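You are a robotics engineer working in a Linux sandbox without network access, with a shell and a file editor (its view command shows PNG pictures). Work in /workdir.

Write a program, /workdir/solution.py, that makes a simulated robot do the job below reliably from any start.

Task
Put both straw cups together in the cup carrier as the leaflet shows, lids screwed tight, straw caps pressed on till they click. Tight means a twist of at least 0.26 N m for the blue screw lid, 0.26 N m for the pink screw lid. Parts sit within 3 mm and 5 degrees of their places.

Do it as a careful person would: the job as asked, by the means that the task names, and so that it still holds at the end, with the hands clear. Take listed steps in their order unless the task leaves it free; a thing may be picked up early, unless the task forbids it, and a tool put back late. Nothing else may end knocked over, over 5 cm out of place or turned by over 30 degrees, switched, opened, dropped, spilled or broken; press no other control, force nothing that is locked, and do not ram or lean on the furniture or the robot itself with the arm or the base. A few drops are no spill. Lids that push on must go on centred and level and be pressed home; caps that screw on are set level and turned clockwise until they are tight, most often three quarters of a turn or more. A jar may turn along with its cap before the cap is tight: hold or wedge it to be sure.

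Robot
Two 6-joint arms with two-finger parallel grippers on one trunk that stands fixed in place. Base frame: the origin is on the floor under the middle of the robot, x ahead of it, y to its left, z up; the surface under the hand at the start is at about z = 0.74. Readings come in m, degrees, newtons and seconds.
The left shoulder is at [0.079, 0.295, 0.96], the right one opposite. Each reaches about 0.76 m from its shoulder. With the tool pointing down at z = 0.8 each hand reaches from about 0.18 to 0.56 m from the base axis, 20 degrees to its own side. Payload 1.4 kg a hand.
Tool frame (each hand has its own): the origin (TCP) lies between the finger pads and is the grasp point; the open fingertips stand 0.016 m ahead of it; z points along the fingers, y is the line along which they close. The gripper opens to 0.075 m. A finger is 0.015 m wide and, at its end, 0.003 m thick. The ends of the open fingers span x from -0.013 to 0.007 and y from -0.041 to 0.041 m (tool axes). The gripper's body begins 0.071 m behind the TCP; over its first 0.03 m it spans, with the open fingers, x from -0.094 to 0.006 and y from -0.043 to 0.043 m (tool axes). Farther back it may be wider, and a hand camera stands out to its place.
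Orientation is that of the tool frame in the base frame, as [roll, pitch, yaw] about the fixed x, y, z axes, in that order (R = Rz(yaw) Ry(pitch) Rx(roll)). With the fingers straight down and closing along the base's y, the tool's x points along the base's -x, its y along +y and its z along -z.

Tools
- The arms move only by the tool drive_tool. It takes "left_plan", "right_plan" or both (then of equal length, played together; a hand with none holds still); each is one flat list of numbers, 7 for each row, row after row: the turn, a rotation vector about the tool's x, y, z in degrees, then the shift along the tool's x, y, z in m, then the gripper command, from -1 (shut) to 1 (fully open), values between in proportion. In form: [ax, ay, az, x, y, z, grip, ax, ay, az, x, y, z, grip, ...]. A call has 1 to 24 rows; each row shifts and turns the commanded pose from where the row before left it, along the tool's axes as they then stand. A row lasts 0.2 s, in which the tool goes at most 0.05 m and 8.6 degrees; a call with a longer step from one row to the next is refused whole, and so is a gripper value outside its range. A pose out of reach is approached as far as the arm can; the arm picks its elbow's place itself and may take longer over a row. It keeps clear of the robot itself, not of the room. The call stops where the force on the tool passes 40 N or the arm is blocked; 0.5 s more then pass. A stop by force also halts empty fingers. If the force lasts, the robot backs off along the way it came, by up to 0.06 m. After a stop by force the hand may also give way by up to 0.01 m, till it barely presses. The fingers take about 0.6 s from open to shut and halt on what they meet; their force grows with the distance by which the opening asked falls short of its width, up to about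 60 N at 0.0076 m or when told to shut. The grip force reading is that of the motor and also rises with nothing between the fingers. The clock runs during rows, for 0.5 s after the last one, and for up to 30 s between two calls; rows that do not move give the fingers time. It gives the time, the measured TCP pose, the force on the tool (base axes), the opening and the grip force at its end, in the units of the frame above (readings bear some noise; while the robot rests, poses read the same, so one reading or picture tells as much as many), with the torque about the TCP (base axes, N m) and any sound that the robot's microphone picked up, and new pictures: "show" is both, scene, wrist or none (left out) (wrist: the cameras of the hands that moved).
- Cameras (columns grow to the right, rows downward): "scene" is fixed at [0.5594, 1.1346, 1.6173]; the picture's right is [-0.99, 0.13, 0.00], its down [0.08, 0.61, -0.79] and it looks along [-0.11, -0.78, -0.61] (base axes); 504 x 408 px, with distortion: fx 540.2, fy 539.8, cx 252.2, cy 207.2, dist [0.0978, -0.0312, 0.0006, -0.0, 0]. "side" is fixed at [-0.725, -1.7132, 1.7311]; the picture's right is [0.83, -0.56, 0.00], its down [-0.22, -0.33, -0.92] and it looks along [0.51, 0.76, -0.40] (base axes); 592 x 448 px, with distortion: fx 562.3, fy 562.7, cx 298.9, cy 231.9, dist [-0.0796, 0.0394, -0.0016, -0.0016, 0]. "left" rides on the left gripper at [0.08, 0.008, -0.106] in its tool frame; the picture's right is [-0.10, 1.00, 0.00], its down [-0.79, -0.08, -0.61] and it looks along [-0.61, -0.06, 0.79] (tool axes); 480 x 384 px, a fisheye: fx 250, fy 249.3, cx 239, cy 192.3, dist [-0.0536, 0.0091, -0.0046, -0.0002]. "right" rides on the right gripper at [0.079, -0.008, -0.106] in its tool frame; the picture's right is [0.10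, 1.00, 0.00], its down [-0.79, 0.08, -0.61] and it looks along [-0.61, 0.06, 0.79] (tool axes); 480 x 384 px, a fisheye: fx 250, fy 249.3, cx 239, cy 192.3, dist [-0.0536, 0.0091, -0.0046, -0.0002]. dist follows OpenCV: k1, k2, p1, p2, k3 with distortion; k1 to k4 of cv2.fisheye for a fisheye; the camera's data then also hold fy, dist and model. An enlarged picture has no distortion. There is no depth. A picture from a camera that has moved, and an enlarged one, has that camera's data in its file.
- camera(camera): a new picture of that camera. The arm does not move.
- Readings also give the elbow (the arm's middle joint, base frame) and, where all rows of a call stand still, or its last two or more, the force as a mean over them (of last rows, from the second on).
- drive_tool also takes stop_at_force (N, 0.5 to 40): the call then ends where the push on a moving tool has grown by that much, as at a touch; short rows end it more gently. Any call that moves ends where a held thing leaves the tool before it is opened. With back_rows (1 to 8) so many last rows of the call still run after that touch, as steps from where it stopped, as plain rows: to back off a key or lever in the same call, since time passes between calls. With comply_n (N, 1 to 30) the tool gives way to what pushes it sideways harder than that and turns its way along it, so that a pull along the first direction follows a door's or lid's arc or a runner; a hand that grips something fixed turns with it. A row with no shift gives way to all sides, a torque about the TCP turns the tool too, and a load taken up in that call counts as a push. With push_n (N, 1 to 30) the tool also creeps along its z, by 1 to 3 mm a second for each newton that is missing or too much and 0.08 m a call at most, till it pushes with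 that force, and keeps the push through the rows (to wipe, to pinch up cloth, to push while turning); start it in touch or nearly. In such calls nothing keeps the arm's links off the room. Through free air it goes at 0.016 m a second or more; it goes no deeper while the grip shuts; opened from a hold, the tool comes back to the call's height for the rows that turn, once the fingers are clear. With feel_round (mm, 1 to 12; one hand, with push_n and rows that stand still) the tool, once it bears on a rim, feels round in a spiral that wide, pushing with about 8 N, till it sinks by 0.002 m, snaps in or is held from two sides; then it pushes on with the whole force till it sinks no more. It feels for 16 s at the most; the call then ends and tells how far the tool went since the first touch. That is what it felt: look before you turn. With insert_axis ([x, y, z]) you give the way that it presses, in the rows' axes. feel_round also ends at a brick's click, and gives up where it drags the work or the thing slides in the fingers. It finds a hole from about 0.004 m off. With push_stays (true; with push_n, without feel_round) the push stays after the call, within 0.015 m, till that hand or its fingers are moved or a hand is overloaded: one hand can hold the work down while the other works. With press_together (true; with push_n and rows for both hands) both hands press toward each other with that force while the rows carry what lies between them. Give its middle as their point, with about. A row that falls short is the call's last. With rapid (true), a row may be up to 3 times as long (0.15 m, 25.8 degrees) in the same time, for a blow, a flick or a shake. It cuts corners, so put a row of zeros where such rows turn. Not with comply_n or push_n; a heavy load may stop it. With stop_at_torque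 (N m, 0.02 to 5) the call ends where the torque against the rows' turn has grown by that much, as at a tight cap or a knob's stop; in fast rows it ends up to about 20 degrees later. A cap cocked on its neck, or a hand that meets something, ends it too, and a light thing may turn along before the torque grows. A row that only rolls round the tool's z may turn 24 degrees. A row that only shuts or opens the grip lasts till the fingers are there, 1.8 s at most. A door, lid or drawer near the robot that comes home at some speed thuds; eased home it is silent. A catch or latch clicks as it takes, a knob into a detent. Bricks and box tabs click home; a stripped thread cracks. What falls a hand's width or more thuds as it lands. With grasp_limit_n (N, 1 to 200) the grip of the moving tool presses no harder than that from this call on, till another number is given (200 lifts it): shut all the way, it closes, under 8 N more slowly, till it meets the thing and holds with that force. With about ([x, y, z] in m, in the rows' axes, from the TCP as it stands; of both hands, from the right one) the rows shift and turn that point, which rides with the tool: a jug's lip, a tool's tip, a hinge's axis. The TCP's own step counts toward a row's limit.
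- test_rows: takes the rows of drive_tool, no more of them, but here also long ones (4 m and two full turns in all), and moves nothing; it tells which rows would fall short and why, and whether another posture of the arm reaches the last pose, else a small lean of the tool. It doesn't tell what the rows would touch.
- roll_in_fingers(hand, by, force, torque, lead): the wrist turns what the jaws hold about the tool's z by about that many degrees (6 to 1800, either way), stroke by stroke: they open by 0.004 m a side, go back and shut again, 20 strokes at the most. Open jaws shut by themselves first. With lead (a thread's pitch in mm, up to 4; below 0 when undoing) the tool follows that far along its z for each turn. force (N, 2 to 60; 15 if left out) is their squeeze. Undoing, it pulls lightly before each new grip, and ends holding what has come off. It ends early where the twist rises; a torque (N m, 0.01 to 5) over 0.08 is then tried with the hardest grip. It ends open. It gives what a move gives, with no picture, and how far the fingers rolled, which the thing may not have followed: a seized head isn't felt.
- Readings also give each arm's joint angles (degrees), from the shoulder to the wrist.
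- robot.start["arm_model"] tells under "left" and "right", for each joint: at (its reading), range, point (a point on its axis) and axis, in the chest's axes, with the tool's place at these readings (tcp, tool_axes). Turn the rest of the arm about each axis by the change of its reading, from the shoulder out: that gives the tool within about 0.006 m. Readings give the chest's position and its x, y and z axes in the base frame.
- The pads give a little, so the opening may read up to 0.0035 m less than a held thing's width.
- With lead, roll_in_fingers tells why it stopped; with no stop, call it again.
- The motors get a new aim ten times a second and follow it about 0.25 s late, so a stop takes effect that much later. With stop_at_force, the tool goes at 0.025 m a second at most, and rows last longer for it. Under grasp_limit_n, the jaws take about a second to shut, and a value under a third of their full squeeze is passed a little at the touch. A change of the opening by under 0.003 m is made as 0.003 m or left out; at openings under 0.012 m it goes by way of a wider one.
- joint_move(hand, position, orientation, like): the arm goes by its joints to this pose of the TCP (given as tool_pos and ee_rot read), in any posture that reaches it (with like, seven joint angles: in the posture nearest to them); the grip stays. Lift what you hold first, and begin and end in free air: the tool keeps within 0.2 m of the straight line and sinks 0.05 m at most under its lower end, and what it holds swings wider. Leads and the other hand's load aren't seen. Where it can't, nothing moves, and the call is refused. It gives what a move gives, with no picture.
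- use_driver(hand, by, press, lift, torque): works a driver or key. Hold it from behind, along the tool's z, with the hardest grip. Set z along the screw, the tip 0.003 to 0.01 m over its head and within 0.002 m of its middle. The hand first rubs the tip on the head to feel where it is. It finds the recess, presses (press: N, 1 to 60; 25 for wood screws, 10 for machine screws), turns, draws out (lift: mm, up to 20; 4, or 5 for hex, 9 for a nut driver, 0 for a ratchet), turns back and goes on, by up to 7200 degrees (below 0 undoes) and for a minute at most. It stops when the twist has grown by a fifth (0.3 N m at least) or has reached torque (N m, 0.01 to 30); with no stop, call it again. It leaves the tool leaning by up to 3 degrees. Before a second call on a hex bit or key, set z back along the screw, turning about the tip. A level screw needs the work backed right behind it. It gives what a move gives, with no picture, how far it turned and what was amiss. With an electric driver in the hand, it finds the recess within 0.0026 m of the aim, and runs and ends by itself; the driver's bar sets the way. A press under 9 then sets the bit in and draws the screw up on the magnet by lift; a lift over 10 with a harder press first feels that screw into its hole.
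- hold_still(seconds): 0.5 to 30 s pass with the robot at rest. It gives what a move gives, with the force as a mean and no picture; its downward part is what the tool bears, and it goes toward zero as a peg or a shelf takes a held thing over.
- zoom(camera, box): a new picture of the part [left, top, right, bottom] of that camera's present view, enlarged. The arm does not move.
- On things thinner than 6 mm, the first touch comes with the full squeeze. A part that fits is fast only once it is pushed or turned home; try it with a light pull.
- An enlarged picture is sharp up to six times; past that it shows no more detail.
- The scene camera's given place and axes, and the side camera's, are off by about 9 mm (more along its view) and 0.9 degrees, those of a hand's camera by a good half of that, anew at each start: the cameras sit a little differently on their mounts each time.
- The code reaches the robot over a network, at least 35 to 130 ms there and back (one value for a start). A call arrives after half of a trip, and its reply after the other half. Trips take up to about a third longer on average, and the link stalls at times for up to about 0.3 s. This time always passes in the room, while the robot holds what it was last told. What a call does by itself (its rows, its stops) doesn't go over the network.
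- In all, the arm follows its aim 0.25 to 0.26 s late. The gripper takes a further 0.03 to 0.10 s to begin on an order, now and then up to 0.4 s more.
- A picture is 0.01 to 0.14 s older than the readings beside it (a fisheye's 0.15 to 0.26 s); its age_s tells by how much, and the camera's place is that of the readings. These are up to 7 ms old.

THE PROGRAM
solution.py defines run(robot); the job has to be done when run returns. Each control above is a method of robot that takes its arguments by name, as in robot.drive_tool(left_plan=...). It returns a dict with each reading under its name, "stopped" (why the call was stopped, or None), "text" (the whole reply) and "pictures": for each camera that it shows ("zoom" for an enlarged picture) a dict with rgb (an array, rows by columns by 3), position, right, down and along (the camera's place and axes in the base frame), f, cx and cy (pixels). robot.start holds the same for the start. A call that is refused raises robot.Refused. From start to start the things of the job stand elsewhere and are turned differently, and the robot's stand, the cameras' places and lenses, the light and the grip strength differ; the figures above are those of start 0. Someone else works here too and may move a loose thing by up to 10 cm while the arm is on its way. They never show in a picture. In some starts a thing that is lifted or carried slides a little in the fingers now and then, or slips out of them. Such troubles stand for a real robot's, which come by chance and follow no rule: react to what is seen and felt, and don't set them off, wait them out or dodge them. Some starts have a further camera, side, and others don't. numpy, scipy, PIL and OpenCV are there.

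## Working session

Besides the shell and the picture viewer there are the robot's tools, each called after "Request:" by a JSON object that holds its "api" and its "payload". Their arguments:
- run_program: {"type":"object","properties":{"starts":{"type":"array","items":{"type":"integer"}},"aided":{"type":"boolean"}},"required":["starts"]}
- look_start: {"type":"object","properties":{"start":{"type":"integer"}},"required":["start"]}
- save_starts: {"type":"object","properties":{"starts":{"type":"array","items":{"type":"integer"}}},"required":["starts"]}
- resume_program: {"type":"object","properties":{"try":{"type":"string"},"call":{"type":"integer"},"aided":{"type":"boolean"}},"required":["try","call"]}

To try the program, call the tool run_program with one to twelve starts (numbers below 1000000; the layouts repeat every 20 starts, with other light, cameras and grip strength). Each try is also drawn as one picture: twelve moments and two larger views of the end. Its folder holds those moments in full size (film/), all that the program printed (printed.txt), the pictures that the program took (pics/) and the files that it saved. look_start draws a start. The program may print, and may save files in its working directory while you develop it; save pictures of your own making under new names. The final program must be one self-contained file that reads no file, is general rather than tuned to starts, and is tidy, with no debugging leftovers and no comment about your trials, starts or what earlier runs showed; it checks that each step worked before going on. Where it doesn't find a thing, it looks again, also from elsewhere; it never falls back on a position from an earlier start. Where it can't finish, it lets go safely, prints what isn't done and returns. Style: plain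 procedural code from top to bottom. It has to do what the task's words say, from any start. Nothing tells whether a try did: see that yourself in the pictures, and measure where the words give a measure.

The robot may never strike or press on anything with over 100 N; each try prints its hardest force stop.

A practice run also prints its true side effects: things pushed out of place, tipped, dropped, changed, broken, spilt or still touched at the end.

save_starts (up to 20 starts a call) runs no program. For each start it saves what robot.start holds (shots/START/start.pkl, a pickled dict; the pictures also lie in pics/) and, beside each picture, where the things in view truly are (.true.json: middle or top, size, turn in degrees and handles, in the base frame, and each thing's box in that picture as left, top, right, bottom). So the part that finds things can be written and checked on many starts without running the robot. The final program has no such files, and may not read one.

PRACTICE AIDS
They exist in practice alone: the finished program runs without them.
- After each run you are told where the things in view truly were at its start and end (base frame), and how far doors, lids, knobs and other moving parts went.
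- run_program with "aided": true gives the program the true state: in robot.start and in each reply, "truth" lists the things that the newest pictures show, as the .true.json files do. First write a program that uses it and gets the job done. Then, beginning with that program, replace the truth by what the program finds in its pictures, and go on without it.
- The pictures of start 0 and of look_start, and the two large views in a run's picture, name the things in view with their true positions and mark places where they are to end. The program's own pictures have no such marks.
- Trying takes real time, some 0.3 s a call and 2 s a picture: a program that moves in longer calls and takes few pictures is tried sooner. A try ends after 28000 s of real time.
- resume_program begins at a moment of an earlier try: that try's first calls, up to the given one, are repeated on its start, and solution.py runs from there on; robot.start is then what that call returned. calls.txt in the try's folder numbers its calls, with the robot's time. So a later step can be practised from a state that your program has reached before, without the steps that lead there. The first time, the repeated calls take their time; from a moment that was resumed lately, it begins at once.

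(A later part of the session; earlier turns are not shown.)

```bash
cd /workdir; cat src/a_base.py src/b_vision.py
```

```text
"""Put two straw cups together in their carrier.

The hand cameras find the parts by fitting their known outlines. The same fit tells where
each hand truly is, so the arms' errors are learnt on the way. Lengths are in metres (shape
tables in millimetres), angles in degrees unless a rotation vector holds them.
"""
from collections import namedtuple
from contextlib import suppress
from itertools import combinations, product

import cv2
import numpy as np
from scipy.linalg import block_diag
from scipy.spatial.distance import cdist
from scipy.spatial.transform import Rotation

TABLE = 0.74
UP = np.array([0.0, 0.0, 1.0])
HANDS = ("left", "right")
COLOURS = ("blue", "pink")

things = {}
arms = {}
errors = {}
heard = []


class Trouble(Exception):
    """A step did not work out."""


# ---------------------------------------------------------------- geometry

def rot(vector):
    return cv2.Rodrigues(np.asarray(vector, float))[0]


def rotvec(R):
    return Rotation.from_matrix(R).as_rotvec()


def about(axis, degrees):
    return rot(np.radians(degrees) * np.eye(3)["xyz".index(axis)])


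def unit(v):
    return v / (np.linalg.norm(v, axis=-1, keepdims=True) + 1e-12)


def skew(v):
    return np.array([[0, -v[2], v[1]], [v[2], 0, -v[0]], [-v[1], v[0], 0]])


def angle(a, b):
    return np.degrees(np.arccos(np.clip(unit(a) @ unit(b), -1, 1)))


def swing(a, b):
    """The shortest turn that takes direction a to direction b."""
    return rot(unit(np.cross(a, b)) * np.radians(angle(a, b)))


def compose(a, b):
    return a[0] + a[1] @ b[0], a[1] @ b[1]


def inverse(a):
    return -a[1].T @ a[0], a[1].T


def shifted(pose, by):
    return pose[0] + by, pose[1]


def twisted(pose, twist):
    return pose[0] + twist[3:], rot(twist[:3]) @ pose[1]


def twist_between(a, b):
    return np.r_[rotvec(b[1] @ a[1].T), b[0] - a[0]]


# ---------------------------------------------------------------- the arms' kinematics

SIDE = {"left": 1, "right": -1}
FINGERS_DOWN = np.diag([-1.0, 1.0, -1.0])
WRIST_TO_TCP = np.array([-0.044, 0.0, -0.1663])
STRAIGHT_ELBOW = 13.76
JOINT_LOW = np.array([-140.0, -88, 18, -88, -88, -118])
JOINT_HIGH = np.array([140.0, 118, 175, 88, 88, 118])


def arm_base(hand):
    return np.array([0.06, 0.3 * SIDE[hand], 0.96])


def chain(hand, q):
    """A point on each joint's axis, the axes, and the tool's pose."""
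    base = arm_base(hand)
    R1 = about("z", q[0])
    shoulder = base + 0.02 * R1[:, 0]
    elbow = shoulder + 0.264 * (R1 @ about("y", q[1]))[:, 2]
    forearm_end = elbow + R1 @ about("y", q[1] + q[2] - 90) @ [0.245, 0, 0.06]
    R4 = R1 @ about("y", q[1] + q[2] + q[3] - 180)
    wrist = forearm_end - 0.074 * R4[:, 2]
    R6 = R4 @ about("x", q[4]) @ about("z", q[5])
    points = np.array([base, shoulder, elbow, forearm_end, wrist, wrist])
    axes = np.array([UP, R1[:, 1], R1[:, 1], R1[:, 1], R4[:, 0], R6[:, 2]])
    return points, axes, (wrist + R6 @ WRIST_TO_TCP, R6 @ FINGERS_DOWN)


def tool_at(hand, q):
    return chain(hand, q)[2]


def jacobian(hand, q):
    points, axes, (tcp, _) = chain(hand, q)
    return np.vstack([axes.T, np.cross(axes, tcp - points).T])


def joints_for(hand, pose):
    """The joint angles for a tool pose; out of reach, the arm points there with a straight elbow."""
    G = pose[1] @ FINGERS_DOWN
    w = pose[0] - G @ WRIST_TO_TCP - arm_base(hand)
    turn = np.degrees(np.arctan2(w[1], w[0]))
    M = about("z", -turn) @ G
    pitch = np.arctan2(M[0, 2], M[2, 2])
    lean, roll = -np.arcsin(np.clip(M[1, 2], -1, 1)), np.arctan2(M[1, 0], M[1, 1])
    out, up = np.hypot(w[0], w[1]) - 0.02 + 0.074 * np.sin(pitch), w[2] + 0.074 * np.cos(pitch)
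    span, upper, fore = np.hypot(out, up), 0.264, np.hypot(0.245, 0.06)
    bend = np.arccos(np.clip((span ** 2 - upper ** 2 - fore ** 2) / (2 * upper * fore), -1, 1))
    lift = np.arctan2(out, up) - np.arctan2(fore * np.sin(bend), upper + fore * np.cos(bend))
    lift, bend, pitch, lean, roll = np.degrees([lift, bend, pitch, lean, roll])
    elbow = bend + STRAIGHT_ELBOW
    return np.array([turn, lift, elbow, pitch - lift - elbow + 180, lean, roll])


def joint_room(q):
    """Degrees to the nearest joint limit; a nearly straight elbow counts as one."""
    return min((q - JOINT_LOW).min(), (JOINT_HIGH - q).min(), (q[2] - 30) / 2)


# ---------------------------------------------------------------- where the hands truly are
# The true pose differs from the read one by a twist. That twist is a Gaussian process over
# the postures: offsets and slow drifts of the joints, their play, and errors of the mounts.

JOINT_OFFSET = np.radians([1.0, 1.0, 1.2, 2.0, 2.0, 3.0])
JOINT_DRIFT = np.radians([0.3, 0.4, 0.4, 0.5, 0.5, 0.5])
JOINT_PLAY = np.radians([0.15, 0.12, 0.12, 0.2, 0.2, 0.25])
MOUNT_ERROR = np.r_[np.radians([0.7, 0.7, 0.7]), 0.003, 0.003, 0.003]
TOOL_ERROR = np.r_[np.radians([0.7, 0.7, 0.7]), 0.001, 0.001, 0.001]
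LOOSE_ERROR = np.r_[np.radians([0.3, 0.3, 0.3]), 0.001, 0.001, 0.001]
MAP_ERROR = np.r_[0, 0, np.radians(3), 0.02, 0.02, 0.005]


def posture(hand, q):
    """What the error process needs to know about a posture."""
    tcp, R = tool_at(hand, q)

    def lever(point):
        return np.block([[np.eye(3), np.zeros((3, 3))], [-skew(tcp - point), np.eye(3)]])

    J = jacobian(hand, q)
    fixed = np.hstack([J * JOINT_OFFSET, lever(arm_base(hand)) * MOUNT_ERROR,
                       np.kron(np.eye(2), R) * TOOL_ERROR])
    return dict(hand=hand, q=q, J=J, fixed=fixed, map=lever([0.45, 0, TABLE]) * MAP_ERROR,
                travel=arms[hand]["travel"] + abs(q - arms[hand]["q"]))


def covariance(rows, columns):
    def stack(postures, key):
        return np.array([p[key] for p in postures])

    def outer(key, weight=None):
        a, b = stack(rows, key), stack(columns, key)
        if weight is None:
            return np.einsum("aik,bjk->aibj", a, b)
        return np.einsum("aik,abk,bjk->aibj", a, weight, b)

    apart = stack(rows, "q")[:, None] - stack(columns, "q")
    near = np.exp(-0.5 * ((apart / 45) ** 2).sum(2))
    moved = abs(stack(rows, "travel")[:, None] - stack(columns, "travel"))
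    joints = near[..., None] * JOINT_DRIFT ** 2 + np.exp(-moved / 6) * JOINT_PLAY ** 2
    own = outer("fixed") + outer("J", joints) + np.einsum("ab,ij->aibj", near, np.diag(LOOSE_ERROR ** 2))
    same = stack(rows, "hand")[:, None] == stack(columns, "hand")
    return (own * same[:, None, :, None] + outer("map")).reshape(6 * len(rows), -1)


def learn(fixes):
    """Take in fixes: postures with the information on their twist, and that times the twist (evidence)."""
    own = [[fix for fix in errors.get("fixes", []) + fixes if fix["hand"] == hand] for hand in HANDS]
    fixes = [fix for series in own for fix in series[:6] + series[6:][-34:]]
    known = block_diag(*[fix["information"] for fix in fixes])
    gain = np.linalg.inv(np.eye(len(known)) + known @ covariance(fixes, fixes))
    errors.update(fixes=fixes, weights=gain @ np.concatenate([fix["evidence"] for fix in fixes]), certainty=gain @ known)


def errors_at(postures):
    """The expected twists from the read poses to the true ones, and their covariance."""
    prior = covariance(postures, postures)
    if not errors:
        return np.zeros((len(postures), 6)), prior
    link = covariance(postures, errors["fixes"])
    return (link @ errors["weights"]).reshape(-1, 6), prior - link @ errors["certainty"] @ link.T


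def true_pose(hand, q=None):
    q = arms[hand]["q"] if q is None else q
    return twisted(tool_at(hand, q), errors_at([posture(hand, q)])[0][0])


def true_joints(hand, pose):
    """The joint readings at which the tool truly has this pose."""
    q = joints_for(hand, pose)
    for _ in range(2):
        q = joints_for(hand, twisted(pose, -errors_at([posture(hand, q)])[0][0]))
    return q


# ---------------------------------------------------------------- shapes (mm)
# Round parts: the outer profile as (radius, height), from the bottom up, and the radius of the dark
# bore in the top (of a cap, in the bottom).

PROFILE = {
    "bumper": [(28.3, 0), (29.55, 1.9), (29.55, 32)],
    "cup": [(24, 0), (26, 2), (26, 82), (23.9, 82), (23.9, 94)],
    "basket": [(16.5, 0), (19, 2.5), (19, 69.6), (23.5, 69.6), (23.5, 79)],
    "lid": [(29, 0), (29, 22.4), (27.3, 24.8), (9.6, 24.8), (9, 30)],
    "straw": [(4, 0), (4, 111.5), (6.8, 111.5), (6.8, 114.5), (4, 114.5), (4, 129), (3.3, 130)],
    "cap": [(9, 0), (9, 19), (5.1, 24)],
}
BORE = {"bumper": 26.6, "cup": 20.45, "basket": 17, "lid": 6.2, "straw": 2.65, "cap": 4.2}
STRIPES = (47.9, 52.4, 56.9, 61.4, 65.9, 70.4)
SLOTS = (5, 63)
CARRIER = (100, 49, 16.6)
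POCKET = (52, 3, 30.5)
LABEL = (24, -44.7, -31.4)
STAND = (60, 30, 40)
LEAFLET = (210, 300, 30)
LEAFLET_DISC = (64, 137.5, 52, 21)
EXTENT = {"bumper": 0.034, "cup": 0.054, "basket": 0.046, "lid": 0.033, "straw": 0.066, "cap": 0.016,
          "carrier": 0.113, "stand": 0.075, "leaflet": 0.37}
CHANNEL = {"blue": 0, "pink": 1, "white": 2, "wood": 3}

# A finger, as (x, y beyond half the opening, z) in the tool frame.
FINGER_EDGE = [(7.3, 7.3, -14.4), (7.6, 1.85, 13.6), (5.8, 0.2, 15.4), (-5.5, 0.0, 14.6), (-33.1, 0.9, -17.3)]
FINGER_BASE = [(4, 4, -56), (7, 25, -45), (7, 31, -66), (6, 7, -70), (-60, 5, -62), (-60, 31, -66)]
CAMERA_AT = np.array([0.0795, 0.0078, -0.1055])
FAINT_GRAIN = 0.0004
SWELL = 0.00015

edge_cache = {}


def ring(radius, height, middle=(0, 0)):
    """Points on a level circle, and the radial directions there."""
    turn = np.linspace(0, 2 * np.pi, int(max(28, 2.2 * radius)), endpoint=False)
    radial = np.c_[np.cos(turn), np.sin(turn), 0 * turn]
    return radius * radial + [*middle, height], radial


def samples(points, along, inward, channel, face, other=None, grain=1):
    """Edge samples. With two faces they count where the outline runs, else where the face shows.

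    Fine edges have a grain (m): they count only in a close fit, and where a pixel is smaller than that.
    """
    columns = [points, along, inward, face, face if other is None else other]
    flags = [channel, other is not None, grain]
    return np.hstack([np.broadcast_to(c, points.shape) for c in columns] + [np.tile(flags, (len(points), 1))])


def rectangle(x0, x1, y0, y1, height, channel, spacing, sign=1):
    corners = np.array([(x0, y0, height), (x1, y0, height), (x1, y1, height), (x0, y1, height)], float)
    sides = []
    for a, b in zip(corners, np.roll(corners, -1, 0)):
        count = int(max(3, np.linalg.norm(b - a) / spacing))
        points = a + np.outer((np.arange(count) + 0.5) / count, b - a)
        sides.append(samples(points, unit(b - a), sign * np.cross(UP, unit(b - a)), channel, UP))
    return sides


def fixed_edges(kind, colour):
    """The edges of a thing that stay in place whichever way it is seen."""
    channel, light, edges = CHANNEL[colour], CHANNEL["white"], []
    if kind == "carrier":
        x, y, top = CARRIER
        edges += rectangle(-x, x, -y, y, top, light, 5)
        for name, middle in zip(COLOURS, (-POCKET[0], POCKET[0])):
            points, radial = ring(POCKET[2], top, (middle, POCKET[1]))
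            edges.append(samples(points, np.cross(UP, radial), radial, light, UP, grain=0.002))
            edges += rectangle(middle - LABEL[0], middle + LABEL[0], *LABEL[1:], top, CHANNEL[name], 3)
    elif kind == "stand":
        x, y, top = STAND
        for height, face in ((top, UP), (0, -UP)):
            for side in rectangle(-x, x, -y, y, height, channel, 4):
                edges.append(samples(side[:, :3], side[:, 3:6], side[:, 6:9] - face, channel, face, -side[:, 6:9]))
        for corner in np.array([(x, y, 0), (-x, y, 0), (x, -y, 0), (-x, -y, 0)]):
            points = corner + np.outer(np.linspace(3, top - 3, 8), UP)
            edges.append(samples(points, UP, -np.sign(corner), channel, *np.diag(np.sign(corner))[:2]))
    elif kind == "leaflet":
        for name, middle in zip(COLOURS, LEAFLET_DISC):
            points, radial = ring(LEAFLET_DISC[3], 0, (middle, LEAFLET_DISC[2]))
            edges.append(samples(points, np.cross(UP, radial), -radial, CHANNEL[name], UP))
            edges += rectangle(middle - 17, middle + 17, 18.5, 27.5, 0, CHANNEL[name], 4)
        edges += rectangle(30, 171.5, 15.5, 84.5, 0, light, 5, sign=-1)
    else:
        corners = np.array([(0, 0)] + PROFILE[kind] + [(0, PROFILE[kind][-1][1])], float)
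        runs = unit(np.diff(corners, axis=0))
        for (radius, height), before, after in zip(corners[1:-1], runs[:-1], runs[1:]):
            if before[0] * after[1] - before[1] * after[0] > 0:
                points, radial = ring(radius, height)
                a, b = (run[1] * radial - run[0] * UP for run in (before, after))
                edges.append(samples(points, np.cross(UP, radial), -a - b, channel, a, b))
        points, radial = ring(BORE[kind], corners[-1, 1] * (kind != "cap"))
        edges.append(samples(points, np.cross(UP, radial), radial, light, -UP if kind == "cap" else UP,
                             grain=FAINT_GRAIN if kind == "straw" else 1))
        for i, height in enumerate(STRIPES if kind == "cup" else ()):
            points, radial = ring(PROFILE["cup"][1][0], height)
            edges.append(samples(points, np.cross(UP, radial), UP if i % 2 else -UP, channel, radial, grain=0.0005))
    return np.vstack(edges)


def edges_of(thing, eye):
    """A thing's edges as seen from a point: places, directions, inward vectors, channels, outline flags, grains."""
    kind, (p, R) = thing["kind"], thing["pose"]
    key = kind, thing["colour"]
    if key not in edge_cache:
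        edge_cache[key] = fixed_edges(*key)
    edges, eye = edge_cache[key], 1000 * R.T @ (eye - p)
    view = unit(eye - edges[:, :3])
    a, b = (view * edges[:, 9:12]).sum(1), (view * edges[:, 12:15]).sum(1)
    edges = [edges[np.where(edges[:, 16] > 0, a * b < 0, a > 0.2)]]
    profile = PROFILE.get(kind, [])
    for (radius, low), (radius_above, high) in zip(profile, profile[1:]):
        if radius == radius_above and np.hypot(*eye[:2]) > 1.3 * radius:
            count = int(max(3, min(high - low, 60) / 2.5))
            heights = low + (high - low) * (np.arange(count) + 0.5) / count
            if kind == "basket" and thing.get("held"):
                heights = heights[(heights < SLOTS[0]) | (heights > SLOTS[1])]
            for sign in (-1, 1):
                turn = np.arctan2(eye[1], eye[0]) + sign * np.arccos(radius / np.hypot(*eye[:2]))
                radial = np.array([np.cos(turn), np.sin(turn), 0])
                edges.append(samples(radius * radial + np.outer(heights, UP), UP, -radial,
                                     CHANNEL[thing["colour"]], radial, radial))
    edges = np.vstack(edges)
    return (p + edges[:, :3] @ (thing.get("squeeze", np.eye(3)) @ R).T / 1000, edges[:, 3:6] @ R.T,
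            edges[:, 6:9] @ R.T, edges[:, 15].astype(int), edges[:, 16] > 0, edges[:, 17])


def solids(kind):
    """A thing as cylinders (radius, low, high) or as one box (low corner, high corner)."""
    if kind in PROFILE:
< truncated lines 353-378 >
...  for solid in solids(thing["kind"]):
            if len(solid) == 2:
                a, b = (solid[0] + skin - start) / ray, (solid[1] - skin - start) / ray
                enter, leave = np.minimum(a, b).max(1), np.maximum(a, b).min(1)
            else:
                radius, low, high = solid
                a, b = (low + skin / 2 - start[:, 2]) / ray[:, 2], (high - skin / 2 - start[:, 2]) / ray[:, 2]
                run = (ray[:, :2] ** 2).sum(1)
                closest = -(start[:, :2] * ray[:, :2]).sum(1) / run
                half = np.sqrt(np.maximum(closest ** 2 - ((start[:, :2] ** 2).sum(1) - (radius - skin) ** 2) / run, 0))
                enter = np.maximum(np.minimum(a, b), closest - half)
                leave = np.minimum(np.maximum(a, b), closest + half)
            covered[near] |= np.minimum(leave, 1) > np.maximum(enter, 0) + 1e-6
    return covered


def behind_spheres(points, eye, spheres):
    sights, toward = points - eye, spheres[:, :3] - eye
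    nearest = np.clip(unit(sights) @ toward.T, 0, np.linalg.norm(sights, axis=1)[:, None])
    return ((toward ** 2).sum(1) - 2 * nearest * (unit(sights) @ toward.T) + nearest ** 2 < spheres[:, 3] ** 2).any(1)


# ---------------------------------------------------------------- pictures

def nominal_mount(hand):
    s = SIDE[hand]
    return CAMERA_AT * [1, s, 1], about("z", 90 + 5.6 * s) @ about("x", -37.74)


def project(picture, points):
    """Pixels of points given in the camera's frame."""
    x, y, z = points.T
    if picture.get("model") == "fisheye":
        off = np.hypot(x, y) + 1e-12
        turn = np.minimum(np.arctan2(off, z), 1.6)
        scale = turn * np.polyval([*picture["dist"][::-1], 1], turn ** 2) / off
    else:
        scale = 1 / np.maximum(z, 1e-3)
    return np.c_[picture["f"] * x * scale + picture["cx"], picture.get("fy", picture["f"]) * y * scale + picture["cy"]]


def pixels(picture, camera, points):
    return project(picture, (np.atleast_2d(points) - camera[0]) @ camera[1])


def on_level(picture, camera, at, height):
    """Where the rays through pixels of a fisheye picture meet a level plane."""
    x, y = (at[:, 0] - picture["cx"]) / picture["f"], (at[:, 1] - picture["cy"]) / picture["fy"]
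    turn = off = np.hypot(x, y) + 1e-9
    for _ in range(5):
        turn = off / np.polyval([*picture["dist"][::-1], 1], turn ** 2)
    rays = np.c_[np.sin(turn) * x / off, np.sin(turn) * y / off, np.cos(turn)] @ camera[1].T
    return camera[0] + rays * (height - camera[0][2]) / np.minimum(rays[:, 2:], -1e-3)


def finger_points(outline, gap, side):
    return (np.array(outline) + [0, 500 * gap, 0]) * [1, side, 1] / 1000


def free_pixels(picture, mount, gap):
    """Where a picture shows neither the hand's own gripper nor the lens's dark corners."""
    height, width = picture["rgb"].shape[:2]
    free = np.full((height, width), 255, np.uint8)
    if picture.get("model") == "fisheye":
        v, u = np.mgrid[:height, :width]
        free[np.hypot(u - picture["cx"], v - picture["cy"]) > 236] = 0
    body = np.array([(x, y, z) for x in (0.008, -0.09) for y in (-0.05, 0, 0.05) for z in (-0.068, -0.13)])
    parts = [body]
    for side in (-1, 1):
        edge, base = finger_points(FINGER_EDGE, gap, side), finger_points(FINGER_BASE, gap, side)
        parts += [edge, np.vstack([edge[[0, 3, 4]], base])]
    for part in parts:
        part = (part[:, None] + np.linspace(0, 1, 5)[:, None, None, None] * (part - part[:, None])).reshape(-1, 3)
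        hull = cv2.convexHull(np.clip(pixels(picture, mount, part), -8000, 8000).astype(np.int32))
        cv2.fillConvexPoly(free, hull, 0)
    margin = 2 * int(1.5 + picture["f"] / 200) + 1
    return cv2.erode(free, np.ones((margin, margin), np.uint8), borderValue=0) > 0


def glare(rgb):
    """How near pixels are to being burnt out, from 0 to 1."""
    return np.clip((rgb.mean(-1) - 205) / 40, 0, 1)


def prepare(picture, hand, gap):
    """A picture with even colours and a mask of the pixels that show the room."""
    arm = arms[hand]
    image = cv2.GaussianBlur(picture["rgb"].astype(np.float32), (0, 0), 0.7 if picture["f"] < 400 else 1.1)
    return dict(picture, image=image * (1 + (arm["balance"] - 1) * (1 - glare(image))[..., None]),
                free=free_pixels(picture, arm["mount"], gap))


def tones(rgb):
    """How blue, how pink, how bright and how wood-coloured pixels are; a part's edge steps by about 1."""
    r, g, b = np.moveaxis(rgb, -1, 0)
    total, washed = r + g + b + 30, 1 + 1.7 * glare(rgb)
    return np.stack([np.clip((b - r) / total / 0.25, 0, 1),
                     np.clip((r - g + np.minimum(b - g, 0)) / total / 0.09 * washed, 0, np.clip(r / 25 - 1, 0, 1)),
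                     np.log(r + g + 20) / 0.22,
                     np.clip(np.minimum(r - b, 2.2 * (g - b)) / total / 0.28, 0, 1.5)], -1)


def find_edges(picture, at, inward, channel, faint, reach):
    """Along each line across an expected edge, the offset of the best step of the right kind.

    At a faint edge, which has its own colour behind it, any step in the shading will do.
    """
    offsets = np.arange(-np.ceil(reach) - 3, np.ceil(reach) + 3.1, 0.5)
    line = (at[:, None] + inward[:, None] * offsets[:, None]).astype(np.float32)
    rgb = cv2.remap(picture["image"], line[..., 0], line[..., 1], cv2.INTER_LINEAR, borderMode=cv2.BORDER_REPLICATE)
    free = cv2.remap(picture["free"].view(np.uint8), line[..., 0], line[..., 1], cv2.INTER_NEAREST)[:, 4:-4] > 0
    row = np.arange(len(at))
    tone = tones(rgb)[row, :, channel]
    change = rgb[:, 8:] - rgb[:, :-8]
    shading = np.linalg.norm(change, axis=2) / (np.linalg.norm(rgb[:, 4:-4], axis=2) + 40) / 0.07
    step = np.where(faint[:, None], np.minimum(shading, 0.8), np.clip(tone[:, 8:] - tone[:, :-8], 0, 1.5))
    slope = ((rgb[:, 5:-3] - rgb[:, 3:-5]) * unit(change)).sum(2)
    offsets, peak = offsets[4:-4], np.zeros(step.shape, bool)
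    peak[:, 1:-1] = (slope[:, 1:-1] >= slope[:, :-2]) & (slope[:, 1:-1] > np.maximum(slope[:, 2:], 1.5))
    score = peak * free * (step > 0.3) * step * np.exp(-0.5 * (offsets / reach) ** 2)
    best = np.clip(score.argmax(1), 1, len(offsets) - 2)
    before, top, after = (slope[row, best + k] for k in (-1, 0, 1))
    offset = offsets[best] + 0.25 * np.clip((before - after) / np.minimum(before - 2 * top + after, -1e-6), -1, 1)
    return offset, np.minimum(step[row, best], 1) * (score[row, best] > 0)


def measure(picture, camera, edges, reach):
    """Match edges in a picture: which are in view, their offsets and strengths, and d(offset)/d(point)."""
    points, along, inward, channel, faint = edges
    at = pixels(picture, camera, points)
    height, width = picture["free"].shape
    u, v = np.round(at).astype(int).T
    seen = picture["free"][np.clip(v, 0, height - 1), np.clip(u, 0, width - 1)]
    seen &= (points - camera[0]) @ camera[1][:, 2] > 0.02
    if not seen.any():
        return seen, np.zeros(0), np.zeros(0), np.zeros((0, 3))
    at = at[seen]
    slopes = np.stack([pixels(picture, camera, points[seen] + d) - at for d in 1e-5 * np.eye(3)], 2) / 1e-5
    tangent = unit(np.einsum("nij,nj->ni", slopes, along[seen]))
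    normal = np.c_[tangent[:, 1], -tangent[:, 0]]
    normal *= np.where(np.einsum("ni,nij,nj->n", normal, slopes, inward[seen]) < 0, -1, 1)[:, None]
    offset, strength = find_edges(picture, at, normal, channel[seen], faint[seen], reach)
    return seen, offset, strength, np.einsum("ni,nij->nj", normal, slopes)


def narrowing(widest):
    return [reach for reach in (22, 16, 12, 9, 7, 5, 4, 3, 2.5) if reach <= widest] + [2, 2]


def match(view, items, blockers, reach):
    """All matches of the items' edges in a view: points, owners, offsets, strengths and slopes."""
    camera = compose(view["tool"], view["mount"])
    parts = [edges_of(item, camera[0]) for item in items]
    owner = np.concatenate([np.full(len(part[0]), i) for i, part in enumerate(parts)])
    points, along, inward, channel, outline, grain = (np.concatenate(column) for column in zip(*parts))
    among, faint, found = [*items, *blockers], np.zeros(len(points), bool), []
    clear = ~hidden(points, camera[0], among) & ~behind_spheres(points, camera[0], view["other"])
    for colour in {item["colour"] for item in items}:
        own = np.flatnonzero(clear & outline & (channel == CHANNEL[colour]))
        beyond = camera[0] + 3 * (points[own] - 0.0005 * unit(inward[own]) - camera[0])
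        faint[own] = hidden(beyond, camera[0], [thing for thing in among if thing["colour"] == colour])
    if reach > 3:
        clear &= (grain == 1) & ~(faint & np.array([bool(item.get("tied")) for item in items])[owner])
    grain = np.where(faint, FAINT_GRAIN, grain) / np.linalg.norm(points - camera[0], axis=1)
    for picture in view["pictures"]:
        zoom = max(1, picture["f"] / 250) ** (0.9 if reach > 3 else 0.6)
        use = np.flatnonzero(clear & (grain * picture["f"] > 1))
        seen, offset, strength, slope = measure(picture, camera, [a[use] for a in (points, along, inward, channel, faint)], reach * zoom)
        found.append((points[use[seen]], owner[use[seen]], offset / zoom, strength, slope / zoom))
    return [np.concatenate(column) for column in zip(*found)]


def prior_of(doubt, items):
    """The information on the tools' twists, the items' twists and how much thicker each item looks than it is."""
    blocks = [doubt] + [item["doubt"] for item in items] + [SWELL ** 2 * np.eye(len(items))]
    prior = block_diag(*[np.linalg.inv(block + 1e-12 * np.eye(len(block))) for block in blocks])
    own, index = np.eye(len(prior)), {item.get("name"): len(doubt) + 6 * i for i, item in enumerate(items)}
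    for item, base in product(items, items):
        if item.get("tied") and item["on"] == base["name"]:
            a, b = index[item["name"]], index[base["name"]]
            own[a + 3:a + 6, b:b + 6] = np.c_[skew(item["pose"][0] - base["pose"][0]), -np.eye(3)]
    return own.T @ prior @ own


def fit(views, doubt, items, widest, blockers=()):
    """Fit the views' tool poses and the items' poses to the pictures, in place.

    doubt is the covariance of the tools about their "expected" poses. Each item is a thing with a covariance of its
    own under "doubt"; a "held" one moves with the tool, a "tied" one with what it is on. The items get "shown" (edge
    samples in each view) and "fitting" (those of them that fit). Returns the covariance after the fit.
    """
    first, last = 6 * len(views), 6 * len(views) + 6 * len(items)
    prior = prior_of(doubt, items)
    riding = np.array([bool(item.get("held")) for item in items])
    total = np.r_[np.ravel([twist_between(view["expected"], view["tool"]) for view in views]), np.zeros(7 * len(items))]
    for reach in narrowing(widest):
        pivots = np.array([item["pose"][0] + item["pose"][1][:, 2] * item.get("pivot", 0) for item in items])
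        rows = []
        for v, view in enumerate(views):
            points, owner, offset, strength, slope = match(view, items, blockers, reach)
            J, each, scale = np.zeros((len(points), len(prior))), np.arange(len(points)), np.linalg.norm(slope, axis=1)
            J[:, 6 * v:6 * v + 6] = -np.c_[np.cross(points - view["tool"][0], slope), slope] * ~riding[owner, None]
            J[each[:, None], first + 6 * owner[:, None] + np.arange(6)] = np.c_[np.cross(points - pivots[owner], slope), slope]
            J[each, last + owner] = -scale
            noise = (0.2 + 0.04 * reach) ** 2 + (0.0001 * scale) ** 2
            crowd = np.maximum(1, np.bincount(owner, minlength=len(items))[owner] / 30)
            rows.append((J, offset, strength / noise / crowd, owner * len(views) + v))
        J, offset, weight, group = (np.concatenate(column) for column in zip(*rows))
        step = np.zeros(len(prior))
        for width in (1, 0.6, 0.4, 0.3, 0.3):
            robust = weight / (1 + ((offset - J @ step) / (width * reach)) ** 2) ** 2
            information = J.T @ (J * robust[:, None]) + prior
            step = np.linalg.solve(information, J.T @ (robust * offset) - prior @ total)
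        total[:last] += step[:last]
        before = views[0]["tool"]
        for view, twist in zip(views, step[:first].reshape(-1, 6)):
            view["tool"] = twisted(view["tool"], twist)
        for item, pivot, twist, rides in zip(items, pivots, step[first:last].reshape(-1, 6), riding):
            turn = rot(twist[:3])
            item["pose"] = pivot + twist[3:] + turn @ (item["pose"][0] - pivot), turn @ item["pose"][1]
            if rides:
                item["pose"] = compose(views[0]["tool"], compose(inverse(before), item["pose"]))
    fitting = (weight > 0) & (abs(offset - J @ step) < 1)
    for key, which in (("shown", group), ("fitting", group[fitting])):
        for item, counts in zip(items, np.bincount(which, minlength=len(items) * len(views)).reshape(len(items), -1)):
            item[key] = counts
    return np.linalg.inv(information)[:last, :last]


def support(item):
    return item["fitting"].sum() / max(1, item["shown"].sum())


def finger_edges(gap):
    rows = []
    for side in (-1, 1):
        corners = finger_points(FINGER_EDGE, gap, side)
        inside = corners[[0, 1, 3, 4]].mean(0)
        for a, b, count in zip(corners, corners[1:], (24, 6, 10, 24)):
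            points = a + np.outer((np.arange(count) + 0.5) / count, b - a)
            rows.append(np.c_[points, np.tile(unit(b - a), (count, 1)), points - inside])
    rows = np.vstack(rows)
    return rows[:, :3], rows[:, 3:6], rows[:, 6:], np.full(len(rows), CHANNEL["white"]), np.zeros(len(rows), bool)


def calibrate_camera(hand, pictures, gap):
    """Find the camera's colour cast, and its true place on the hand from the open fingers."""
    mount = nominal_mount(hand)
    free = free_pixels(pictures[0], mount, gap)
    free[170:] = False
    grey = np.median(np.concatenate([picture["rgb"][free] for picture in pictures]), axis=0)
    arms[hand]["balance"] = (grey.mean() / grey).astype(np.float32)
    brightest = np.max([picture["rgb"] for picture in pictures], axis=0).astype(np.float32)
    image = cv2.GaussianBlur(np.minimum(brightest, 0.8 * grey.mean()), (0, 0), 0.7)
    picture = dict(pictures[0], image=image, free=np.ones(free.shape, bool))
    edges, total = finger_edges(gap), np.zeros(6)
    prior = np.diag(np.r_[np.radians([0.35] * 3), [0.004] * 3] ** -2.0)
    for reach in narrowing(16):
        seen, offset, strength, slope = measure(picture, mount, edges, reach)
        J, step = -np.c_[np.cross(edges[0][seen] - mount[0], slope), slope], np.zeros(6)
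        for width in (1, 0.6, 0.4, 0.3):
            weight = strength / (1 + ((offset - J @ step) / (width * reach)) ** 2) / (0.25 * reach) ** 2
            step = np.linalg.solve(J.T @ (J * weight[:, None]) + prior, J.T @ (weight * offset) - prior @ total)
        mount, total = twisted(mount, step), total + step
    arms[hand]["mount"] = mount
    return np.mean((strength > 0) & (abs(offset) < 1))
```

```bash
cd /workdir; sed -n 130,162p src/b_vision.py; cat src/c_motion.py
```

```text
def solids(kind):
    """A thing as cylinders (radius, low, high) or as one box (low corner, high corner)."""
    if kind in PROFILE:
        profile = PROFILE[kind]
        return [((r0 + r1) / 2000, z0 / 1000, z1 / 1000)
                for (r0, z0), (r1, z1) in zip(profile, profile[1:]) if z1 > z0]
    if kind == "leaflet":
        return [(np.array([-LEAFLET[0], 0, -6]) / 1000, np.array([LEAFLET[0], LEAFLET[1], 0]) / 1000)]
    size = np.array(CARRIER if kind == "carrier" else STAND) / 1000
    return [(size * [-1, -1, 0], size)]


def middle(thing):
    kind = thing["kind"]
    return thing["pose"][0] + thing["pose"][1][:, 2] * (PROFILE[kind][-1][1] / 2000 if kind in PROFILE else 0.008)


def hidden(points, eye, among):
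    """Which points have one of these things between them and the eye."""
    covered, sights, skin = np.zeros(len(points), bool), unit(points - eye), 0.0005
    for thing in among:
        toward = middle(thing) - eye
        near = np.flatnonzero(sights @ toward > np.sqrt(max(0, toward @ toward - EXTENT[thing["kind"]] ** 2)))
        if not len(near):
            continue
        p, R = thing["pose"]
        R = np.linalg.solve(thing["squeeze"], R) if "squeeze" in thing else R
        start, ray = (points[near] - p) @ R, (eye - points[near]) @ R + 1e-9
        for solid in solids(thing["kind"]):
            if len(solid) == 2:
                a, b = (solid[0] + skin - start) / ray, (solid[1] - skin - start) / ray
                enter, leave = np.minimum(a, b).max(1), np.maximum(a, b).min(1)
# ---------------------------------------------------------------- room for the arms

# The robot's own plate, and what lies beyond the work table: lowest and highest corners.
KEEP_OUT = np.array([[(-0.2, -0.5, 0.8), (0.175, 0.5, 0.895)], [(0.79, -1, 0.7), (1.2, 1, 0.9)],
                     [(0, 0.67, 0.7), (1.2, 1, 0.85)], [(0, -1, 0.7), (1.2, -0.67, 0.85)]])
BODY = np.array([(x, y, -86, 18) for x in (-77, -44, -11) for y in (-36, -12, 12, 36)]
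                + [(-44, 0, z, 33) for z in (-115, -145)]
                + [(15, 0, -114, 14), (45, 0, -114, 12), (87, 0, -116, 23)]) / 1000
FINGER = np.array([(x, thick / 2, z, thick / 2)
                   for z, thick in ((14, 3), (7, 4), (0, 5), (-8, 7), (-16, 9), (-26, 15), (-38, 22), (-54, 28))
                   for x in np.linspace(7 - thick / 2, 0.87 * z - 18 + thick / 2, 4)]) / 1000


def placed(spheres, pose):
    return np.c_[spheres[:, :3] @ pose[1].T + pose[0], spheres[:, 3]]


def arm_spheres(hand, q, gap):
    """Spheres (x, y, z, radius) that fill the arm, and those that fill its fingers."""
    points, axes, tool = chain(hand, q)
    links = np.vstack([np.linspace(points[2], points[3], 6), points[4], points[4] + 0.05 * axes[4]])
    finger = FINGER + [0, gap / 2, 0, 0]
    return (np.vstack([np.c_[links, np.full(len(links), 0.036)], placed(BODY, tool)]),
            placed(np.vstack([finger, finger * [1, -1, 1, 1]]), tool))


def load_spheres(hand):
    """Points all over what a hand holds, in its tool frame."""
    spheres, part = [], things.get(held_by(hand))
    if part is None:
        return np.zeros((0, 4))
    for radius, low, high in solids(part["kind"]):
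        for z in np.linspace(low, high, 2 + int((high - low) / 0.015)):
            turns = np.linspace(0, 2 * np.pi, 12 if radius > 0.01 else 3, endpoint=False)
            spheres += [(radius * np.cos(turn), radius * np.sin(turn), z, 0) for turn in turns]
    return placed(np.array(spheres), part["in_hand"])


def boxes_of(named, boxes=()):
    """Things as rounded boxes: names, middles, axes, half sizes and radii."""
    boxes = list(boxes)
    for name, thing in named.items():
        p, R = thing["pose"]
        for solid in solids(thing["kind"]):
            radius, low, high = (solid[0], solid[1] * UP, solid[2] * UP) if len(solid) == 3 else (0, *solid)
            boxes.append((name, p + R @ (low + high) / 2, R, (high - low) / 2, radius))
    return dict(zip(("names", "middle", "axes", "half", "radius"), map(np.array, zip(*boxes))))


def obstacles(hand, leave_out=(), parked=True):
    """All that a hand may hit: the surroundings, the things and the other arm, parked or as it is."""
    fixed = [("", (low + high) / 2, np.eye(3), (high - low) / 2, 0) for low, high in KEEP_OUT]
    world = boxes_of({name: thing for name, thing in things.items() if name not in leave_out and not thing["held"]}, fixed)
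    other = other_hand(hand)
    world["arm"] = arm_spheres(other, PARKED[other] if parked else joints_for(other, true_pose(other)), WIDE_OPEN)
    return world


def distances(spheres, world):
    """The distance of the spheres from each of the boxes."""
    beyond = np.maximum(abs((spheres[:, :3] - world["middle"][:, None]) @ world["axes"]) - world["half"][:, None], 0)
    across = np.maximum(np.hypot(beyond[..., 0], beyond[..., 1]) - world["radius"][:, None], 0)
    return (np.hypot(across, beyond[..., 2]) - spheres[:, 3]).min(1)


def spacing(spheres, others):
    """The distance of each of the spheres from the nearest of some others."""
    return (cdist(spheres[:, :3], others[:, :3]) - others[:, 3]).min(1) - spheres[:, 3]


def clearance(hand, q, gap, world, touching=None, load=None):
    """How far the arm and its load keep from everything; the fingers may be at the things in touching."""
    body, fingers = arm_spheres(hand, q, gap)
    if load is not None:
        fingers = np.vstack([fingers, placed(load, tool_at(hand, q))])
    gaps = [distances(body, world).min(), (body[:, 2] - body[:, 3]).min() - TABLE]
    if touching is None:
        gaps += [distances(fingers, world).min(), (fingers[:, 2] - fingers[:, 3]).min() - TABLE]
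    else:
        gaps.append(distances(fingers, world)[~np.isin(world["names"], touching)].min())
    own, other = np.vstack([body, fingers[::3]]), np.vstack([world["arm"][0], world["arm"][1][::3]])
    return min(*gaps, spacing(own, other).min())


def raised(hand, q, lift):
    """The joints for the tool so much higher, tipped outward as far as the reach needs."""
    p, R = tool_at(hand, q)
    for tip in range(0, 60, 6):
        higher = joints_for(hand, (p + lift * UP, rot(-np.radians(tip) * about("z", q[0])[:, 1]) @ R))
        if joint_room(higher) > min(3, joint_room(q) - 0.1):
            return higher
    return q


def dense(corners, degrees=2.5):
    path = [corners[0]]
    for a, b in zip(corners, corners[1:]):
        path += list(np.linspace(a, b, 2 + int(abs(b - a).max() / degrees))[1:])


def route(hand, goal):
    """A path of joint angles to a pose, over whatever stands between."""
    start, end, gap = joints_for(hand, true_pose(hand)), joints_for(hand, goal), arms[hand]["gap"]
    world, load = obstacles(hand, parked=False), load_spheres(hand)
    ends = [(tool_at(hand, q)[0], clearance(hand, q, gap, world, load=load) - 0.003) for q in (start, end)]
    lifts = (0, 0.04, 0.08, 0.13, 0.19)
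    best, best_margin = None, -0.015
    for first, second in sorted(((a, b) for a in lifts for b in lifts), key=sum):
        path, margin = dense([start, raised(hand, start, first), raised(hand, end, second), end]), 1
        for q in path:
            wanted = min(0.03, *(room + 0.25 * np.linalg.norm((tool_at(hand, q)[0] - p)[:2]) for p, room in ends))
            margin = min(margin, clearance(hand, q, gap, world, load=load) - wanted)
            if margin <= best_margin:
                break
        else:
            best, best_margin = path, margin
            if margin >= 0:
                break
    if best is None:
        raise Trouble(f"no free way for the {hand} hand")
    return best


# ---------------------------------------------------------------- moving
# Each joint is a spring with friction. Its command is set ahead of the wanted angle by the lag
# that friction causes, and by the deflection that gives a wanted force.

STIFFNESS = np.radians([80, 80, 80, 10, 10, 10])
FRICTION = np.array([0.3, 0.89, 0.51, 0.45, 0.44, 0.43])
FRICTION_ONSET = np.array([0.15, 0.05, 0.07, 0.11, 0.11, 0.08])
SAG = np.array([0, -0.24, 0, -0.07, 0, 0])
WIDE_OPEN = 0.075
PARKED = {hand: np.array([40.0 * SIDE[hand], -5, 100, 70, 0, 0]) for hand in HANDS}


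def other_hand(hand):
    return HANDS[1 - HANDS.index(hand)]


def held_by(hand):
    return next((name for name, thing in things.items() if thing["held"] == hand), None)


def joints_read(reply, hand):
    turn = Rotation.from_euler("xyz", reply[hand + "_ee_rot"], degrees=True)
    return joints_for(hand, (np.array(reply[hand + "_tool_pos"]), turn.as_matrix()))


def note(reply):
    heard.append(reply.get("heard") or "")
    for hand, arm in arms.items():
        q = joints_read(reply, hand)
        arm.update(q=q, travel=arm["travel"] + abs(q - arm["q"]), gap=reply[hand + "_finger_gap"],
                   force=np.array(reply[hand + "_ft_force"]), torque=np.array(reply[hand + "_torque"]))


def send(robot, aims, still=1, **options):
    """Command each hand through its list of joint angles."""
    plans, count = {}, max(map(len, aims.values())) + still
    for hand, path in aims.items():
        arm, rows = arms[hand], []
        for aim in path:
            step = twist_between(tool_at(hand, arm["aim"]), tool_at(hand, aim))
            pose = tool_at(hand, arm["aim"])
            parts = 1 + int(max(np.degrees(np.linalg.norm(step[:3])) / 8.5, np.linalg.norm(step[3:]) / 0.049))
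            for _ in range(parts):
                rows.append([*np.degrees(step[:3] @ pose[1]) / parts, *step[3:] @ pose[1] / parts, arm["grip"]])
                pose = twisted(pose, step / parts)
            arm["aim"] = aim
        plans[hand], count = rows, max(count, len(rows) + still)
    for hand, rows in plans.items():
        rows += [[0] * 6 + [arms[hand]["grip"]]] * (count - len(rows))
    for i in range(0, count, 24):
        reply = robot.drive_tool(**{hand + "_plan": np.ravel(rows[i:i + 24]).tolist() for hand, rows in plans.items()},
                                 **options)
        note(reply)
        if reply["stopped"]:
            for hand in aims:
                arms[hand].update(aim=arms[hand]["q"] + SAG, lag=np.zeros(6))
            raise Trouble(reply["stopped"])


def paced(hand, path, speed):
    """Points on a path of joint angles, one for each row, with a gentle start and end."""
    poses = [tool_at(hand, q) for q in path]
    steps = np.array([twist_between(a, b) for a, b in zip(poses, poses[1:])])
    rows = np.maximum(np.degrees(np.linalg.norm(steps[:, :3], axis=1)) / 7.5, np.linalg.norm(steps[:, 3:], axis=1) / speed / 0.2)
    along = np.r_[0, np.cumsum(rows + 1e-9)]
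    count = int(along[-1] + 2.3) if along[-1] > 0.5 else 1
    pace = np.cumsum(np.minimum(1, 0.4 * np.minimum(np.arange(1, count + 1), np.arange(count, 0, -1))))
    return np.array([np.interp(pace / pace[-1] * along[-1], along, column) for column in np.transpose(path)]).T


def deflection(hand, q, force, twist=0):
    """How far the command must lie ahead for the fingers to push down with a force and to twist clockwise."""
    push = -force * UP
    return jacobian(hand, q).T @ np.r_[np.cross(PINCH * tool_at(hand, q)[1][:, 2], push) - twist * UP, push] / STIFFNESS


def follow(robot, paths, speed=0.22, still=1, force=0):
    """Move along paths of joint angles, which are meant as those of an arm without errors."""
    aims = {}
    for hand, path in paths.items():
        arm, aims[hand] = arms[hand], []
        before = arm["q"]
        for point in paced(hand, path, speed):
            q = true_joints(hand, tool_at(hand, point))
            arm["lag"] = arm["lag"] + (np.sign(q - before) * FRICTION - arm["lag"]) * (1 - np.exp(-abs(q - before) / FRICTION_ONSET))
            aims[hand].append(np.clip(q + arm["lag"] + SAG + deflection(hand, q, force), JOINT_LOW, JOINT_HIGH))
            before = q
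    send(robot, aims, still)


def settle_lag(hand, start):
    """After a free move, bring the believed command into line with where the arm has got to."""
    arm = arms[hand]
    trust = np.exp(-abs(arm["q"] - start) / 1.5)
    seen = np.clip(arm["aim"] - arm["q"] - SAG, -1.2 * FRICTION, 1.2 * FRICTION)
    arm["lag"] = trust * seen + (1 - trust) * arm["lag"]
    arm["aim"] = arm["q"] + arm["lag"] + SAG


def line(hand, goal):
    start = true_pose(hand)
    twist = twist_between(start, goal)
    count = 2 + int(np.linalg.norm(twist[3:]) / 0.01 + np.linalg.norm(twist[:3]) / 0.05)
    path = [joints_for(hand, twisted(start, share * twist)) for share in np.linspace(0, 1, count)]
    if min(map(joint_room, path[1:])) < -1:
        raise Trouble(f"out of the {hand} hand's reach")
    return path


def move_freely(robot, paths, speed=0.22, still=1):
    starts = {hand: arms[hand]["q"] for hand in paths}
    follow(robot, paths, speed, still)
    for hand, start in starts.items():
        settle_lag(hand, start)


def move(robot, hand, goal, speed=0.1, still=1):
    """Move straight to a pose through free air."""
    move_freely(robot, {hand: line(hand, goal)}, speed, still)


def rise(robot, hand, lift):
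    """Take the tool up, tipping it if the reach needs that."""
    q = joints_for(hand, true_pose(hand))
    path = [raised(hand, q, share * lift) for share in np.linspace(0, 1, 2 + int(lift / 0.01))]
    move_freely(robot, {hand: path}, 0.08)


def turn_joints(robot, hand, turns):
    """Turn some joints by a little, and leave the others stuck where they are."""
    arm = arms[hand]
    lag = np.where(turns == 0, arm["lag"], np.sign(turns) * FRICTION)
    rows = 1 + int(abs(turns).max() / 0.6)
    send(robot, {hand: np.linspace(arm["aim"], arm["aim"] + turns + 0.8 * (lag - arm["lag"]), rows + 1)[1:]})
    arm["lag"] = lag


def travel(robot, hand, goal):
    """Go to a pose over the things on the table."""
    move_freely(robot, {hand: route(hand, goal)}, still=2)


def park(robot, hand):
    parked = tool_at(hand, PARKED[hand])
    if np.linalg.norm(true_pose(hand)[0] - parked[0]) > 0.04:
        travel(robot, hand, parked)


def set_gap(robot, hand, gap, rows=3):
    arms[hand]["grip"] = float(np.clip(2 * gap / WIDE_OPEN - 1, -1, 1))
    send(robot, {hand: []}, rows)


def shut(robot, hand, force):
    arms[hand]["grip"] = -1.0
    send(robot, {hand: []}, 5, grasp_limit_n=force)


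def press(robot, hand, force, pose=None, rows=4, still=2):
    """Change the push on something that holds the tool at a pose."""
    arm = arms[hand]
    q = arm["q"] if pose is None else true_joints(hand, pose)
    arm["lag"] = np.zeros(6)
    send(robot, {hand: np.linspace(arm["aim"], q + SAG + deflection(hand, q, force), rows + 1)[1:]}, still)


def unload(robot, hand, pose=None):
    press(robot, hand, 0, pose, 3, 1)
    arms[hand]["lag"] = np.clip(arms[hand]["aim"] - arms[hand]["q"] - SAG, -FRICTION, FRICTION)
```

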